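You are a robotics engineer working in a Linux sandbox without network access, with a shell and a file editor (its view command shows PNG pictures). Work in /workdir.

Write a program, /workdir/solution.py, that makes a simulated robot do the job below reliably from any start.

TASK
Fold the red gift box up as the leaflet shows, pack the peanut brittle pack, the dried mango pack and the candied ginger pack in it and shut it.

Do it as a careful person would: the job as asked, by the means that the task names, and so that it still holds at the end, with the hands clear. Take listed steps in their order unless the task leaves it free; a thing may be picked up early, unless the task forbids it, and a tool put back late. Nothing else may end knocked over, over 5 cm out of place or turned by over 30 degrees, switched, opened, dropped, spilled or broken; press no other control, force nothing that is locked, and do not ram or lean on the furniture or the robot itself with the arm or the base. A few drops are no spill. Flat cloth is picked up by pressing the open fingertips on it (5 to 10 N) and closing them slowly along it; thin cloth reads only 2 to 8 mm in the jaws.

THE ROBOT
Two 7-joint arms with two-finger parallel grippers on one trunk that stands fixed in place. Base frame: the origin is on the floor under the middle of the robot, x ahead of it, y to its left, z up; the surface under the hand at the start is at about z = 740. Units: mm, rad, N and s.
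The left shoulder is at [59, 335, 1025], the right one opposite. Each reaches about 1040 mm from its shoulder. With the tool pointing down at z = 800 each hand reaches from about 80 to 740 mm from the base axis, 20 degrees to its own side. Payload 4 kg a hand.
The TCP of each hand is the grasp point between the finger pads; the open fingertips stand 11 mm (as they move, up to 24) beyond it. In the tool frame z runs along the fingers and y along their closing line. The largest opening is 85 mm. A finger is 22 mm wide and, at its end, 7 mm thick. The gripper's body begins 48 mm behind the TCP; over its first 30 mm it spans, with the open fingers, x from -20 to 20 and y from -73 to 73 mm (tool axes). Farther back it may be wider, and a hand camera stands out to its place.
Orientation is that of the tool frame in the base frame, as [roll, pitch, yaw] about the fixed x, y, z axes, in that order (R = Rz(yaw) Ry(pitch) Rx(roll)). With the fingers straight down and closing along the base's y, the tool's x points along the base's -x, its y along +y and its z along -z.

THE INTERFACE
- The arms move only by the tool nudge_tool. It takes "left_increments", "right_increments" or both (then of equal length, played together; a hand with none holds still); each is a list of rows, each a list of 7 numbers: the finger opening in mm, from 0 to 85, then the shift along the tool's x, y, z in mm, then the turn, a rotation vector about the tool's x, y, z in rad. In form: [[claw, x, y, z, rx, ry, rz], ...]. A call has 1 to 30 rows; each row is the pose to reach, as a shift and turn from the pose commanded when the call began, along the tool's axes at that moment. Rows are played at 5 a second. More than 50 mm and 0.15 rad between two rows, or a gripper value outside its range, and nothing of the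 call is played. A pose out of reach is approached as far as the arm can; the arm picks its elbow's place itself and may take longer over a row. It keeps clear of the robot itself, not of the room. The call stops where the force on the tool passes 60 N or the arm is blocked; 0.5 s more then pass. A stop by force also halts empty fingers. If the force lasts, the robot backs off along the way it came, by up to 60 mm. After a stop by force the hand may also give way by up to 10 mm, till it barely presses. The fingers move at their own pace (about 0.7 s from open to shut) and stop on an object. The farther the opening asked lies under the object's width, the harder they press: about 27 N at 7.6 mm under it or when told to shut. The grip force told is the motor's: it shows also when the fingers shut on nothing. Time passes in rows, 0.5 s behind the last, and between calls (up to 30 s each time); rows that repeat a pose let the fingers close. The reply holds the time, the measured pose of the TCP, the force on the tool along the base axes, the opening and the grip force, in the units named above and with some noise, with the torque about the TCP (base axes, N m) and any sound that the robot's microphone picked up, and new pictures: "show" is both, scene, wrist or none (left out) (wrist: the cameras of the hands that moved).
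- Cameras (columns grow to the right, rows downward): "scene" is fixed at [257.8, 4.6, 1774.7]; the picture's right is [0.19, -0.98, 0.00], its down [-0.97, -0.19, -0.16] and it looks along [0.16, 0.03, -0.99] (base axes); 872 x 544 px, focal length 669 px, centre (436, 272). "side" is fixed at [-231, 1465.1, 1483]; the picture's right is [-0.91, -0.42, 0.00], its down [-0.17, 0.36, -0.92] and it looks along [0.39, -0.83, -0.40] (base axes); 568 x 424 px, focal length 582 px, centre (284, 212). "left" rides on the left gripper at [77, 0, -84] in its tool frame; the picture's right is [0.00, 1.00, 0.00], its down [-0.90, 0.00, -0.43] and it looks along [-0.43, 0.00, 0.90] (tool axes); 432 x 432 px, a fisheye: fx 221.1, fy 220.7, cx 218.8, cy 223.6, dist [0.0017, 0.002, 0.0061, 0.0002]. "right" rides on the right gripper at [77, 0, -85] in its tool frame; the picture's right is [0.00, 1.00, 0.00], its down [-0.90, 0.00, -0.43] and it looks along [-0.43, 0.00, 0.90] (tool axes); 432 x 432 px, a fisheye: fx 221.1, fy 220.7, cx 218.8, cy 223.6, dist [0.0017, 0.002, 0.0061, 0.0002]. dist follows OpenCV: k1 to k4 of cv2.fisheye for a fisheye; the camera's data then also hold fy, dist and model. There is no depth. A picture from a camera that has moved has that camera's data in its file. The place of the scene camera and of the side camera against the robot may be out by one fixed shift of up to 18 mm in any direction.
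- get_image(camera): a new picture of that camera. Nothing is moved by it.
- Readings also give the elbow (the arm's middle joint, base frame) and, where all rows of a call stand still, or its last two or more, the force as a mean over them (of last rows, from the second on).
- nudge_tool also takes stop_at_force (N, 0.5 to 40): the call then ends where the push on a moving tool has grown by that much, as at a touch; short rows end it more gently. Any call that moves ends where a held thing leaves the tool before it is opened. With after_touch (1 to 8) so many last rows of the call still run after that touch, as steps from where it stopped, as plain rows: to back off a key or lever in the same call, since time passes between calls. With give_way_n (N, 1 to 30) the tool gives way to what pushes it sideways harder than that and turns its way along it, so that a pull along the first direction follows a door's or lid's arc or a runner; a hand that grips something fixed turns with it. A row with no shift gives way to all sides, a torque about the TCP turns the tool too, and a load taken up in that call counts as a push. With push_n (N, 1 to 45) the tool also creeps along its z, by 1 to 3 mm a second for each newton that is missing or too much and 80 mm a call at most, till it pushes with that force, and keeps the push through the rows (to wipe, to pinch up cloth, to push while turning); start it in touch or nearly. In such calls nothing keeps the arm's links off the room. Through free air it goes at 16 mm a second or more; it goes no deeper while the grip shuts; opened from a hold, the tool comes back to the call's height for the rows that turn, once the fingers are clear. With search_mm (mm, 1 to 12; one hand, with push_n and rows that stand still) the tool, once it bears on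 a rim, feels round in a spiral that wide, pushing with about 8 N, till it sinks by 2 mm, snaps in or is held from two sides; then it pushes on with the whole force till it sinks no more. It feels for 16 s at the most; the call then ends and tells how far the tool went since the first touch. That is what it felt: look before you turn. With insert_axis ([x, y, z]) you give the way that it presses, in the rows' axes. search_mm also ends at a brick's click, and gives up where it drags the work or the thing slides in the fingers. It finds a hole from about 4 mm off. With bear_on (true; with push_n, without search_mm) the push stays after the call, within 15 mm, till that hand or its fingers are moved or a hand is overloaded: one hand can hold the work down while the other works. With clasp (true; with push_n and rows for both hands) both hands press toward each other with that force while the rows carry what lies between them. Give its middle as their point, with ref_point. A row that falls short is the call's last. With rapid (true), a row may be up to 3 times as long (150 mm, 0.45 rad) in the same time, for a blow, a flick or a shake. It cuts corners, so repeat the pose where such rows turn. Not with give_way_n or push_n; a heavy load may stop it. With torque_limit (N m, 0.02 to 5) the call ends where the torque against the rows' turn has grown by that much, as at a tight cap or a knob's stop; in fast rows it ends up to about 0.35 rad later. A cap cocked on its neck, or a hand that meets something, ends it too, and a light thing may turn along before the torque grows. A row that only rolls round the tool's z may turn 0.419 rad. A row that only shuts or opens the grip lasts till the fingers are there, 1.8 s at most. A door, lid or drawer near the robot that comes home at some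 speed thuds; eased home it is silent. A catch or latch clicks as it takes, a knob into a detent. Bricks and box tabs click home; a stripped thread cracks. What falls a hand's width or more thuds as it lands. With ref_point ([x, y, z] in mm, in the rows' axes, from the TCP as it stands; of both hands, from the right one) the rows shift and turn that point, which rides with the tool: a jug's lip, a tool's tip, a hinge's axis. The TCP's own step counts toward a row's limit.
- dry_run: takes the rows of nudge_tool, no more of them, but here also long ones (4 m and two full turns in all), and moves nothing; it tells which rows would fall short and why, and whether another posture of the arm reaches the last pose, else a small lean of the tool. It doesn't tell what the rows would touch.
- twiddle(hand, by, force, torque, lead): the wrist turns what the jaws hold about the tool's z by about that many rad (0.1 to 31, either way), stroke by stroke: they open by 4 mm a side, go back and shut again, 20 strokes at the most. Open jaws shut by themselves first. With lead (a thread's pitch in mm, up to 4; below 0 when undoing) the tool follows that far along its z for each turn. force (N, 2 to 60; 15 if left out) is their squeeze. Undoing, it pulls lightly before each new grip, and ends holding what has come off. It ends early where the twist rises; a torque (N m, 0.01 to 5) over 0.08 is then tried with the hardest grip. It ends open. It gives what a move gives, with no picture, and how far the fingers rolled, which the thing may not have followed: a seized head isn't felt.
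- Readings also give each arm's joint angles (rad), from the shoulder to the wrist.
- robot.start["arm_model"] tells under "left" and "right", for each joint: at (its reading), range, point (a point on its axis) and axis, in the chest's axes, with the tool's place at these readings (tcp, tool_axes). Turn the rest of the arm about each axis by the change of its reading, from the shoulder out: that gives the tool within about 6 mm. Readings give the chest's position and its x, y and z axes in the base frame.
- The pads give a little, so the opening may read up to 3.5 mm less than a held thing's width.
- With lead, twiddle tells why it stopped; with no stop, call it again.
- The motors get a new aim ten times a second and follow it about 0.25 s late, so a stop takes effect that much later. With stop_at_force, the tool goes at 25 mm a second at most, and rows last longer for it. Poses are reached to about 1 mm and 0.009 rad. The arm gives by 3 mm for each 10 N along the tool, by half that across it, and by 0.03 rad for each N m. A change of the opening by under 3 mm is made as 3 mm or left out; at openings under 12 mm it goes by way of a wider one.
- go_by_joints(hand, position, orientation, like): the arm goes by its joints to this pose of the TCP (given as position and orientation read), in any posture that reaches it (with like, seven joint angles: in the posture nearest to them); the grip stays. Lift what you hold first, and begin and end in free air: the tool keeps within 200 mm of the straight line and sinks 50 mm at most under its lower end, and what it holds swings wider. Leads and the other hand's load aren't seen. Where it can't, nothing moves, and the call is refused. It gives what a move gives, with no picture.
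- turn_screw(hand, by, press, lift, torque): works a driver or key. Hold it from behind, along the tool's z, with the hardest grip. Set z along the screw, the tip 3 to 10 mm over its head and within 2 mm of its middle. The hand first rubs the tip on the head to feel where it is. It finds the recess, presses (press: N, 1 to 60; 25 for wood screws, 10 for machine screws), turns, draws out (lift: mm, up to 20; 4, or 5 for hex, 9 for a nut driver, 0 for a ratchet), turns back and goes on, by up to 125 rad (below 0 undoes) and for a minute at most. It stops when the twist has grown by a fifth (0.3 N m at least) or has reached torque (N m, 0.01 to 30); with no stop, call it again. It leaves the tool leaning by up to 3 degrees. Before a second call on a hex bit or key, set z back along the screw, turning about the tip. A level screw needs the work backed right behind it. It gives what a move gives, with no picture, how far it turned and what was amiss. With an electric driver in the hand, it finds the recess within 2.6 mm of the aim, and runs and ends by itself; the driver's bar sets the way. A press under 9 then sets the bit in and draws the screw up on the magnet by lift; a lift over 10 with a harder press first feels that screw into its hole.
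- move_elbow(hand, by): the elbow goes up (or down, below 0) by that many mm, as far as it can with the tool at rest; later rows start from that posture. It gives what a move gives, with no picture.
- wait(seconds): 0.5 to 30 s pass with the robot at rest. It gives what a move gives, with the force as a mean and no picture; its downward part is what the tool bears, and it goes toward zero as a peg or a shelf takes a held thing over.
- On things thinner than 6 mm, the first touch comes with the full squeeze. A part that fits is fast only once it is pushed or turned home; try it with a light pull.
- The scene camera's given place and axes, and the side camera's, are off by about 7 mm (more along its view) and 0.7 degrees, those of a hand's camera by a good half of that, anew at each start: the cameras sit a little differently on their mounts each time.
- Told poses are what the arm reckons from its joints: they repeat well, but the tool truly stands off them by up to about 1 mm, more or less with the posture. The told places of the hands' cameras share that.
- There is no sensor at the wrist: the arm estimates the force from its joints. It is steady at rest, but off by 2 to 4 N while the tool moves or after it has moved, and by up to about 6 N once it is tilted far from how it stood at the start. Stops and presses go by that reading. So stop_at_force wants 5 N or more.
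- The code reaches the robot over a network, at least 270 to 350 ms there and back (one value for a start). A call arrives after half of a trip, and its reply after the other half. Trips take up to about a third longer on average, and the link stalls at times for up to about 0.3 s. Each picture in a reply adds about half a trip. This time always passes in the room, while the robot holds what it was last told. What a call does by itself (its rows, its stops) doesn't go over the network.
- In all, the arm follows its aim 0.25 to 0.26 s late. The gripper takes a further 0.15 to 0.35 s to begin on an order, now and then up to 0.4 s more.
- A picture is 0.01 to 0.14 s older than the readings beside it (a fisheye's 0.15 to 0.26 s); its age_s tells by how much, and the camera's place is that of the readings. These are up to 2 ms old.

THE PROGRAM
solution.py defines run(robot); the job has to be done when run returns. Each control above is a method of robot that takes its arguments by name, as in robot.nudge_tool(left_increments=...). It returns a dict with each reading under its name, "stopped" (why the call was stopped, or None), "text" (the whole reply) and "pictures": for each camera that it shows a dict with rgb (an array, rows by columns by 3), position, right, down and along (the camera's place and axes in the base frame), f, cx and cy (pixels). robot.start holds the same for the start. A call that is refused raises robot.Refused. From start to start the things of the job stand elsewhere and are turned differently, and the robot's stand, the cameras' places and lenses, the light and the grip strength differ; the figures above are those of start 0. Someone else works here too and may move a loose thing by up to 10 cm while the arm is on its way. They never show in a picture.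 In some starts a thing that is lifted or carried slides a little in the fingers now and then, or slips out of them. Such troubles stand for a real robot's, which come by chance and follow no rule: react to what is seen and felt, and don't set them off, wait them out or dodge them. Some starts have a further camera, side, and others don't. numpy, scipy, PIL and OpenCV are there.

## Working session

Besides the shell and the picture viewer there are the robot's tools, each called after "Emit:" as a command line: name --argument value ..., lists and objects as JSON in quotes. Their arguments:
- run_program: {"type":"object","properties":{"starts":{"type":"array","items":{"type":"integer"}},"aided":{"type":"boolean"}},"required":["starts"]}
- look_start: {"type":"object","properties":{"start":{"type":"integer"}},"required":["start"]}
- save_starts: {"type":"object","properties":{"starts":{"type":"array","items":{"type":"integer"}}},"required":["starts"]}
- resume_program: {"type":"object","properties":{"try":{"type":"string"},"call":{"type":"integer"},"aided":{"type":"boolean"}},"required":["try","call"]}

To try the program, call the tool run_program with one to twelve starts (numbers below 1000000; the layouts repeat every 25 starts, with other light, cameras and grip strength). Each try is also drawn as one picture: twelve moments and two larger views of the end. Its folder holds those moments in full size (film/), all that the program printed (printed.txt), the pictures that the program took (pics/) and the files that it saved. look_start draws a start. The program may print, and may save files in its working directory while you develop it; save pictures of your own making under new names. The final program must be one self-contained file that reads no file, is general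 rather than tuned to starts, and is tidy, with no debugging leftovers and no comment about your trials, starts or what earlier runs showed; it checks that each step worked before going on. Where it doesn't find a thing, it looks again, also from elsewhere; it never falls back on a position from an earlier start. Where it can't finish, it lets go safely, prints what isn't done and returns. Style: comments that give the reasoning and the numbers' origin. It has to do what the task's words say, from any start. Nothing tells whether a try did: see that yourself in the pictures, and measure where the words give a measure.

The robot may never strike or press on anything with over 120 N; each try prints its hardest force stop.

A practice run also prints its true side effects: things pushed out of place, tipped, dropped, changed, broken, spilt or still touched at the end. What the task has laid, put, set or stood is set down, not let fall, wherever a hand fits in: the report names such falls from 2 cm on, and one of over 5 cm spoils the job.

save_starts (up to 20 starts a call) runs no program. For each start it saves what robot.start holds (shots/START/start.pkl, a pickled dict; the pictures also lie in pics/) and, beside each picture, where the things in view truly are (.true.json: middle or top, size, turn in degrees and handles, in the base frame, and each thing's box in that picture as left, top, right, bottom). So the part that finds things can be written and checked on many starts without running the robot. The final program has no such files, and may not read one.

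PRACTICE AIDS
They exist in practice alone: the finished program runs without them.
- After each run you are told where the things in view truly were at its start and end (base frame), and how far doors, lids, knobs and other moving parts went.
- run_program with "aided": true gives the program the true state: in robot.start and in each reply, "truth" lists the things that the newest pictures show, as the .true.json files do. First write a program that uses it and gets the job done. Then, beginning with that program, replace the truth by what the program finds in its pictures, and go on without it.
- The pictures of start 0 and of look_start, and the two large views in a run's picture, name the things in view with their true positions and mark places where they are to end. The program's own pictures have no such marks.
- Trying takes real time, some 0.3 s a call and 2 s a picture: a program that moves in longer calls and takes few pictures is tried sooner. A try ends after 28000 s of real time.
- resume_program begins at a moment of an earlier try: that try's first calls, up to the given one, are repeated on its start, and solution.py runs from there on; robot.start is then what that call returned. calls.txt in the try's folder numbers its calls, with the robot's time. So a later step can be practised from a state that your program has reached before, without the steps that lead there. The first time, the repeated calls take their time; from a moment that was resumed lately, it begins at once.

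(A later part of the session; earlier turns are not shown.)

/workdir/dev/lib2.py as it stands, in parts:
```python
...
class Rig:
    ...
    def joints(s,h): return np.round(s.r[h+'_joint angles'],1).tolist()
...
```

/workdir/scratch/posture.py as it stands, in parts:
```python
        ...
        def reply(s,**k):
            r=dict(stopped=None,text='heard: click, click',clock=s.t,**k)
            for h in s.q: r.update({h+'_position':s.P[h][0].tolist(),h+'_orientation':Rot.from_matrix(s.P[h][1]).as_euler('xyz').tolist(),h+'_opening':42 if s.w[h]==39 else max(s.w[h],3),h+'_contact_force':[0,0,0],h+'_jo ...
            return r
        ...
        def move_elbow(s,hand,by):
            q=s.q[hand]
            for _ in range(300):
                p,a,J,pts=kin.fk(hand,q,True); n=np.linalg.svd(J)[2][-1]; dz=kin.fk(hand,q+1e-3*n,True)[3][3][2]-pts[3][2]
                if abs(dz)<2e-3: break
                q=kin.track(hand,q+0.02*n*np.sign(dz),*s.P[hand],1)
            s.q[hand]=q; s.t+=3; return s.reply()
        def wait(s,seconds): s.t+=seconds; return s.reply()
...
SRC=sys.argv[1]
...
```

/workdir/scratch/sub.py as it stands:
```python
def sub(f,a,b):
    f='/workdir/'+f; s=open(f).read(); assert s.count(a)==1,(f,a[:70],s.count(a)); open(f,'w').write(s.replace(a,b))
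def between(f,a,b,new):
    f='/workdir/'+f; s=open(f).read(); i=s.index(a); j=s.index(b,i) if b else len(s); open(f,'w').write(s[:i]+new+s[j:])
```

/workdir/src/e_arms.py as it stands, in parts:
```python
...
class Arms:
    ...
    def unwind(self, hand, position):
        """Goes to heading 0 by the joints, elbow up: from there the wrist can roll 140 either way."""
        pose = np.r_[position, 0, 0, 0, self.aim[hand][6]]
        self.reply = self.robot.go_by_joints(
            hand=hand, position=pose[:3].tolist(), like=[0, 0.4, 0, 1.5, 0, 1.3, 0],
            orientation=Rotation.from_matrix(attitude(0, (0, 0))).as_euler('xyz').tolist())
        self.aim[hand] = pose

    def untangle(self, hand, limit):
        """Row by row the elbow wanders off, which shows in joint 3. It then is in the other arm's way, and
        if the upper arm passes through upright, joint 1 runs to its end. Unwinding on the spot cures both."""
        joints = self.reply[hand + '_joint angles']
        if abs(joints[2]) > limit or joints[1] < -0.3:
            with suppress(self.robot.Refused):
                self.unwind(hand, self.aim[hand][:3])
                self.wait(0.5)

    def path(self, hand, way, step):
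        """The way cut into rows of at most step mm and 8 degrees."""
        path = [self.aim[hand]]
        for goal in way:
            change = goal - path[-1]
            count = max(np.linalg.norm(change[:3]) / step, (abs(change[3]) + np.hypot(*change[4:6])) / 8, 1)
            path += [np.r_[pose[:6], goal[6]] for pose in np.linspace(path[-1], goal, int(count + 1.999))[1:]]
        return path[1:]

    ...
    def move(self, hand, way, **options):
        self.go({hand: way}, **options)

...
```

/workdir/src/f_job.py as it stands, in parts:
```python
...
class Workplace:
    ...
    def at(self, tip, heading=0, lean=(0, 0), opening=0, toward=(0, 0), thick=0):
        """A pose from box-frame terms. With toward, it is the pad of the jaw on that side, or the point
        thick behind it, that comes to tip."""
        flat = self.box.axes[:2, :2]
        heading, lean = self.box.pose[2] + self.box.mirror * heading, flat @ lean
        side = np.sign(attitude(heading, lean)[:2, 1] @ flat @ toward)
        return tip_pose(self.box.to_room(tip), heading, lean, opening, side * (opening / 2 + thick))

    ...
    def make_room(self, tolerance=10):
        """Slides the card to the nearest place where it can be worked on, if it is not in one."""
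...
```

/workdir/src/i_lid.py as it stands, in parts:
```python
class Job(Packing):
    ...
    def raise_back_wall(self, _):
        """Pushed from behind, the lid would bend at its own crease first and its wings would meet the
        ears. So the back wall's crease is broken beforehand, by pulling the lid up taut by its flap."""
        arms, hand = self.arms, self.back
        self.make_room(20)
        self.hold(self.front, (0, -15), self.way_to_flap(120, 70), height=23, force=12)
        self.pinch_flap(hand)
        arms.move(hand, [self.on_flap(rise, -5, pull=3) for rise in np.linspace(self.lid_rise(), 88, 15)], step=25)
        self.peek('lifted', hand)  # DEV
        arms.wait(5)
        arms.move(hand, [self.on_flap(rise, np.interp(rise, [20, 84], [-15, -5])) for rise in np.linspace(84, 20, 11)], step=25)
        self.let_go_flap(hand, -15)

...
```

View /workdir/scratch/m.png

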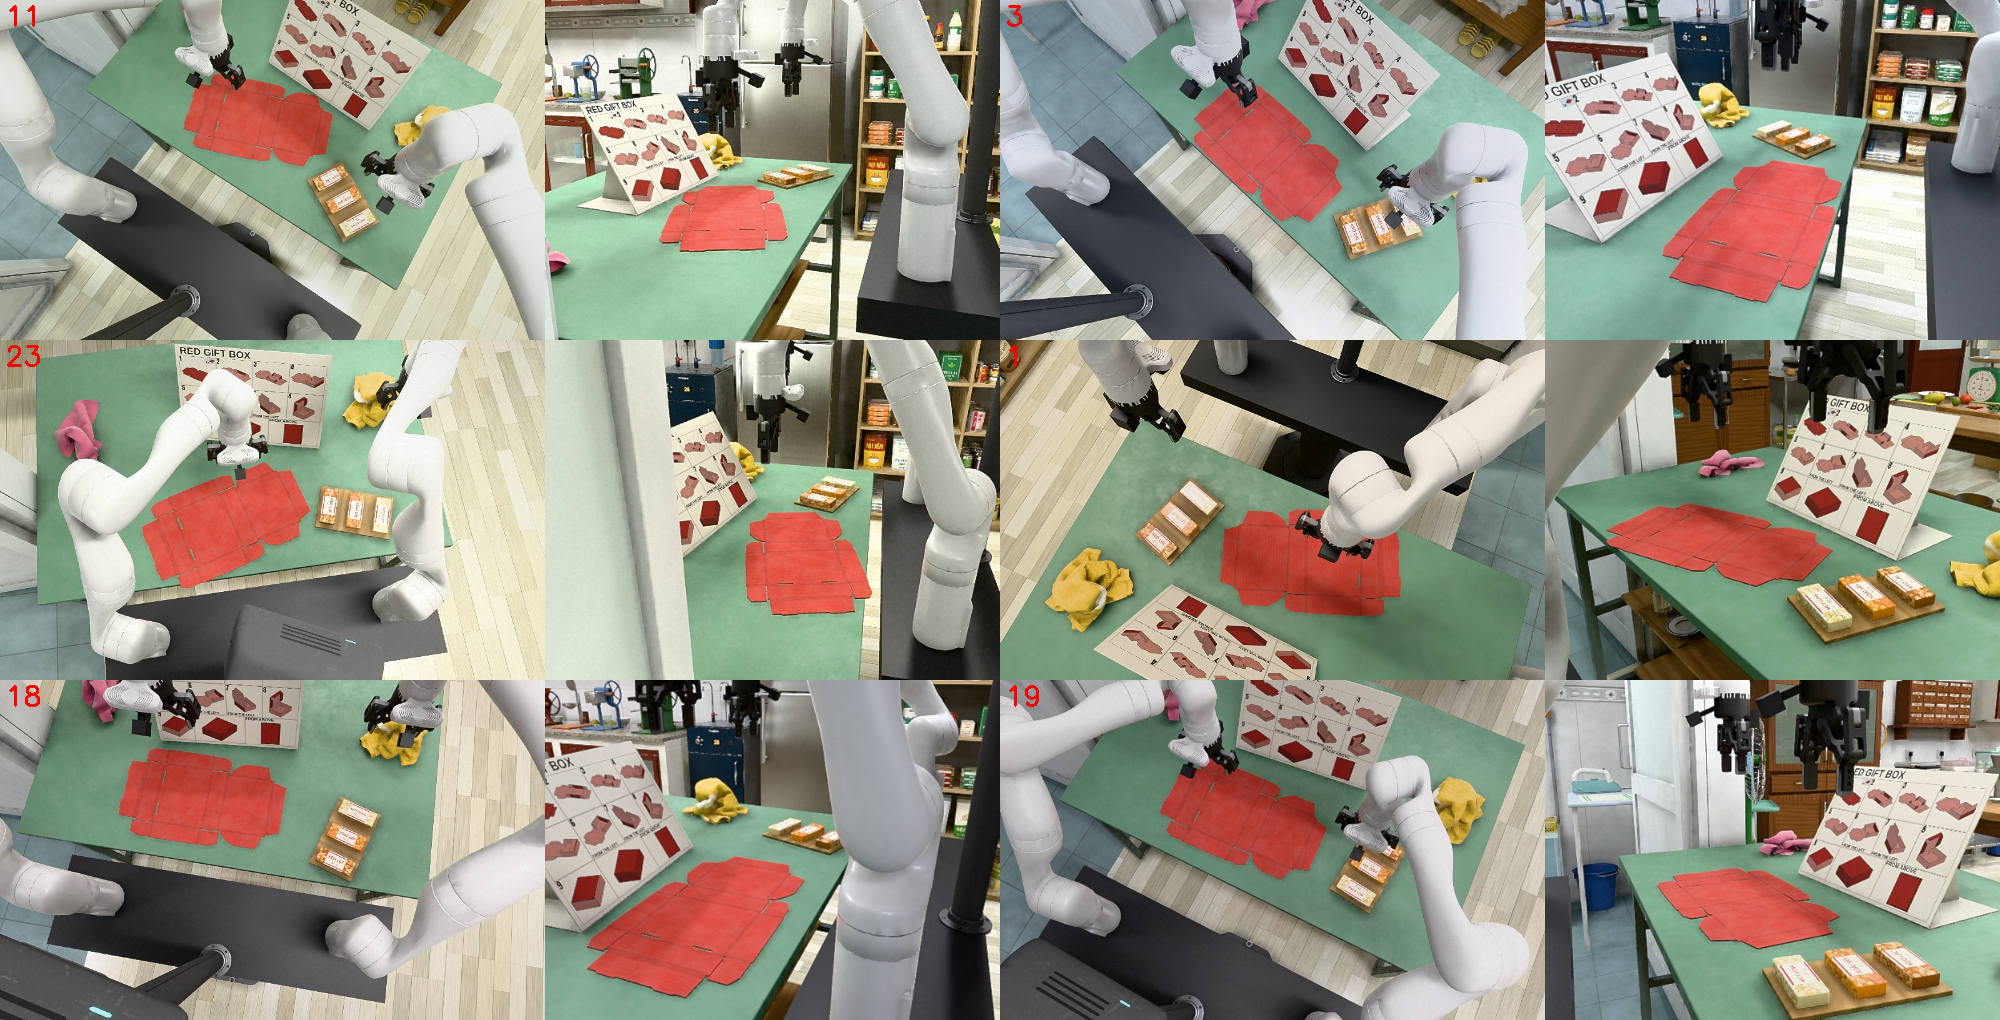

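```bash
cd /workdir && OMP_NUM_THREADS=1 python3 scratch/posture.py src 2>&1 | cut -c1-140; rm -rf /tmp/v1; cp -r src /tmp/v1; PYTHONPATH=scratch python3 - <<'E'
from sub import *
sub('/tmp/v1/e_arms.py',"like=[0, 0.4, 0, 1.5, 0, 1.3, 0]","like=[0.6, 0.4, 0.6, 1.5, 0, 1.3, 0] if hand=='left' and position[2]<1050 else [0, 0.4, 0, 1.5, 0, 1.3, 0]")
sub('/tmp/v1/e_arms.py',"abs(joints[2]) > limit","abs(joints[2]-0.5*(hand=='left')) > limit")
E
echo; OMP_NUM_THREADS=1 python3 scratch/posture.py /tmp/v1 2>&1 | cut -c1-140
```

```text
 0 m+1 box 422 279 end 788 unw  3| wall  203 raise_front_wall( 227 refold_flap    ) gap 130 fold_wings      lim  0.28 pack r6
 1 m+1 box 524 198 end 692 unw  3| wall  102 raise_front_wall( 241 fold_sides     ) gap 100 fold_wings      lim -125.59 fold_wings r7
 2 m-1 box 385 255 end 785 unw  2| wall  252 shut_lid        ( 252 shut_lid       ) gap 112 fold_wings      lim  0.09 fold_sides r7
 3 m+1 box 523 106 end 590 unw  2| wall   20 raise_front_wall( 186 fold_sides     ) gap 137 fold_wings      lim -1.12 close_box l6
 4 m-1 box 388 246 end 740 unw  3| wall  212 shut_lid        ( 212 shut_lid       ) gap 114 fold_wings      lim  0.09 fold_sides r7
 5 m+1 box 433 285 end 788 unw  3| wall  196 raise_front_wall( 226 refold_flap    ) gap 130 fold_wings      lim  0.37 fold_sides r7
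 6 m+1 box 449 204 end 689 unw  3| wall  134 raise_front_wall( 201 shut_lid       ) gap 139 fold_wings      lim  0.21 fold_wings r6
 7 m+1 box 485 245 end 737 unw  2| wall  147 raise_front_wall( 270 fold_sides     ) gap 134 fold_wings      lim  0.39 close_box r6
 8 m+1 box 399 264 end 737 unw  4| wall  174 raise_front_wall( 187 refold_flap    ) gap 102 fold_sides      lim  0.02 fold_sides r7
 9 m+1 box 391 259 end 740 unw  3| wall  180 raise_front_wall( 194 refold_flap    ) gap 125 fold_sides      lim  0.16 fold_sides r7
10 m+1 box 420 202 end 689 unw  3| wall  145 raise_front_wall( 181 shut_lid       ) gap 135 fold_wings      lim  0.44 fold_sides r7
11 m+1 box 505 209 end 692 unw  2| wall  112 raise_front_wall( 241 fold_sides     ) gap 139 fold_wings      lim  0.35 pack r6
12 m+1 box 486 194 end 686 unw  2| wall  112 raise_front_wall( 243 fold_sides     ) gap 140 fold_wings      lim  0.45 close_box r6
13 m-1 box 475  86 end 590 unw  2| wall   90 shut_lid        (  90 shut_lid       ) gap 156 fold_wings      lim  0.45 fold_sides r7
14 m+1 box 505 214 end 737 unw  2| wall  166 raise_front_wall( 288 fold_sides     ) gap 140 fold_wings      lim  0.28 fold_sides r7
15 m+1 box 457 146 end 641 unw  3| wall   99 raise_front_wall( 180 shut_lid       ) gap 134 fold_wings      lim  0.19 refold_flap l6
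16 m-1 box 520 137 end 740 unw  2| wall  211 shut_lid        ( 211 shut_lid       ) gap 155 fold_wings      lim  0.45 close_box r6
17 m+1 box 443 295 end 788 unw  3| wall  189 raise_front_wall( 227 refold_flap    ) gap 131 fold_wings      lim  0.23 fold_sides r7
18 m+1 box 377 131 end 641 unw  4| wall  133 shut_lid        ( 133 shut_lid       ) gap 142 fold_wings      lim  0.18 fold_sides r7
19 m+1 box 497 144 end 638 unw  2| wall   76 raise_front_wall( 219 fold_sides     ) gap 145 fold_wings      lim  0.45 refold_flap l6
21 m+1 box 560 212 end 740 unw  2| wall  148 raise_front_wall( 277 shut_lid       ) gap 142 fold_wings      lim -0.80 pack r6
22 m+1 box 408 278 end 788 unw  3| wall  212 raise_front_wall( 228 refold_flap    ) gap 126 fold_wings      lim  0.34 fold_wings r6
23 m+1 box 431 160 end 641 unw  4| wall  101 raise_front_wall( 132 shut_lid       ) gap 143 fold_wings      lim -0.10 shut_lid r7
24 m+1 box 426 255 end 740 unw  2| wall  169 raise_front_wall( 280 fold_sides     ) gap 127 fold_sides      lim  0.12 fold_sides r7

 0 m+1 box 422 279 end 788 unw  3| wall  203 raise_front_wall( 227 refold_flap    ) gap 130 fold_wings      lim  0.28 pack r6
 1 m+1 box 524 198 end 692 unw  3| wall  102 raise_front_wall( 241 fold_sides     ) gap 100 fold_wings      lim -125.59 fold_wings r7
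 2 m-1 box 385 255 end 785 unw  2| wall  252 shut_lid        ( 252 shut_lid       ) gap 112 fold_wings      lim  0.09 fold_sides r7
 3 m+1 box 523 106 end 590 unw  2| wall   20 raise_front_wall( 186 fold_sides     ) gap 137 fold_wings      lim -1.12 close_box l6
 4 m-1 box 388 246 end 740 unw  3| wall  212 shut_lid        ( 212 shut_lid       ) gap 114 fold_wings      lim  0.09 fold_sides r7
 5 m+1 box 433 285 end 788 unw  3| wall  196 raise_front_wall( 226 refold_flap    ) gap 130 fold_wings      lim  0.37 fold_sides r7
 6 m+1 box 449 204 end 689 unw  3| wall  134 raise_front_wall( 201 shut_lid       ) gap 139 fold_wings      lim  0.21 fold_wings r6
 7 m+1 box 485 245 end 737 unw  2| wall  147 raise_front_wall( 270 fold_sides     ) gap 134 fold_wings      lim  0.39 close_box r6
 8 m+1 box 399 264 end 737 unw  4| wall  174 raise_front_wall( 187 refold_flap    ) gap 102 fold_sides      lim  0.02 fold_sides r7
 9 m+1 box 391 259 end 740 unw  3| wall  180 raise_front_wall( 194 refold_flap    ) gap 125 fold_sides      lim  0.16 fold_sides r7
10 m+1 box 420 202 end 689 unw  3| wall  145 raise_front_wall( 181 shut_lid       ) gap 135 fold_wings      lim  0.44 fold_sides r7
11 m+1 box 505 209 end 692 unw  2| wall  112 raise_front_wall( 241 fold_sides     ) gap 139 fold_wings      lim  0.35 pack r6
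12 m+1 box 486 194 end 686 unw  2| wall  112 raise_front_wall( 243 fold_sides     ) gap 140 fold_wings      lim  0.45 close_box r6
13 m-1 box 475  86 end 590 unw  2| wall   90 shut_lid        (  90 shut_lid       ) gap 156 fold_wings      lim  0.45 fold_sides r7
14 m+1 box 505 214 end 737 unw  2| wall  166 raise_front_wall( 288 fold_sides     ) gap 140 fold_wings      lim  0.28 fold_sides r7
15 m+1 box 457 146 end 641 unw  3| wall   99 raise_front_wall( 180 shut_lid       ) gap 134 fold_wings      lim  0.19 refold_flap l6
16 m-1 box 520 137 end 740 unw  2| wall  211 shut_lid        ( 211 shut_lid       ) gap 155 fold_wings      lim  0.45 close_box r6
17 m+1 box 443 295 end 788 unw  3| wall  189 raise_front_wall( 227 refold_flap    ) gap 131 fold_wings      lim  0.23 fold_sides r7
18 m+1 box 377 131 end 641 unw  4| wall  133 shut_lid        ( 133 shut_lid       ) gap 142 fold_wings      lim  0.18 fold_sides r7
19 m+1 box 497 144 end 638 unw  2| wall   76 raise_front_wall( 219 fold_sides     ) gap 145 fold_wings      lim  0.45 refold_flap l6
21 m+1 box 560 212 end 740 unw  2| wall  148 raise_front_wall( 277 shut_lid       ) gap 142 fold_wings      lim -0.80 pack r6
22 m+1 box 408 278 end 788 unw  3| wall  212 raise_front_wall( 228 refold_flap    ) gap 126 fold_wings      lim  0.34 fold_wings r6
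23 m+1 box 431 160 end 641 unw  4| wall  101 raise_front_wall( 132 shut_lid       ) gap 143 fold_wings      lim -0.10 shut_lid r7
24 m+1 box 426 255 end 740 unw  2| wall  169 raise_front_wall( 280 fold_sides     ) gap 127 fold_sides      lim  0.12 fold_sides r7Traceback (most recent call last):
  File "<stdin>", line 2, in <module>
  File "/workdir/scratch/sub.py", line 2, in sub
    f='/workdir/'+f; s=open(f).read(); assert s.count(a)==1,(f,a[:70],s.count(a)); open(f,'w').write(s.replace(a,b))
                       ~~~~^^^
FileNotFoundError: [Errno 2] No such file or directory: '/workdir//tmp/v1/e_arms.py'
```

```bash
cd /workdir && PYTHONPATH=scratch python3 - <<'E'
from sub import *
between('src/e_arms.py','    def untangle(self','    def path(self','''    def untangle(self, hand, limit):
        """Row by row the elbow wanders off, which shows in joints 3 and 5. If the shoulder or the wrist then
        passes through straight, it flips and a joint runs to its end. Unwinding on the spot cures both."""
        _, shoulder, upper_arm, _, forearm, wrist, _ = self.reply[hand + '_joint angles']
        if max(abs(upper_arm), abs(forearm)) > limit or min(shoulder, wrist) < -0.3:
            with suppress(self.robot.Refused):
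                self.unwind(hand, self.aim[hand][:3])
                self.wait(0.5)

    def raise_elbow(self, hand):
        with suppress(self.robot.Refused):
            self.reply = self.robot.move_elbow(hand=hand, by=200)

''')
sub('src/i_lid.py','''        self.make_room(20)
''','''        self.make_room(20)
        arms.move(self.front, [self.at((0, 5, 150), 0, (0, 28))])
        arms.raise_elbow(self.front)                  # clear of both the other wrist and the room's wall
''')
E
sed -n 58,82p src/e_arms.py; scratch/build.sh dev none; for n in 2 20; do python3 scratch/mock.py $n 2>&1 | tail -4 | cut -c1-250; done
```

```text
    def unwind(self, hand, position):
        """Goes to heading 0 by the joints, elbow up: from there the wrist can roll 140 either way."""
        pose = np.r_[position, 0, 0, 0, self.aim[hand][6]]
        self.reply = self.robot.go_by_joints(
            hand=hand, position=pose[:3].tolist(), like=[0, 0.4, 0, 1.5, 0, 1.3, 0],
            orientation=Rotation.from_matrix(attitude(0, (0, 0))).as_euler('xyz').tolist())
        self.aim[hand] = pose

    def untangle(self, hand, limit):
        """Row by row the elbow wanders off, which shows in joints 3 and 5. If the shoulder or the wrist then
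        passes through straight, it flips and a joint runs to its end. Unwinding on the spot cures both."""
        _, shoulder, upper_arm, _, forearm, wrist, _ = self.reply[hand + '_joint angles']
        if max(abs(upper_arm), abs(forearm)) > limit or min(shoulder, wrist) < -0.3:
            with suppress(self.robot.Refused):
                self.unwind(hand, self.aim[hand][:3])
                self.wait(0.5)

    def raise_elbow(self, hand):
        with suppress(self.robot.Refused):
            self.reply = self.robot.move_elbow(hand=hand, by=200)

    def path(self, hand, way, step):
        """The way cut into rows of at most step mm and 8 degrees."""
        path = [self.aim[hand]]
        for goal in way:
1512 solution.py
DONE
end c424 t797 elbow (0, 'wait') end 785.0

t 796.9999999999995 {}
DONE
end c426 t803 elbow (0, 'wait') end 686.0

t 802.5999999999996 {}
```

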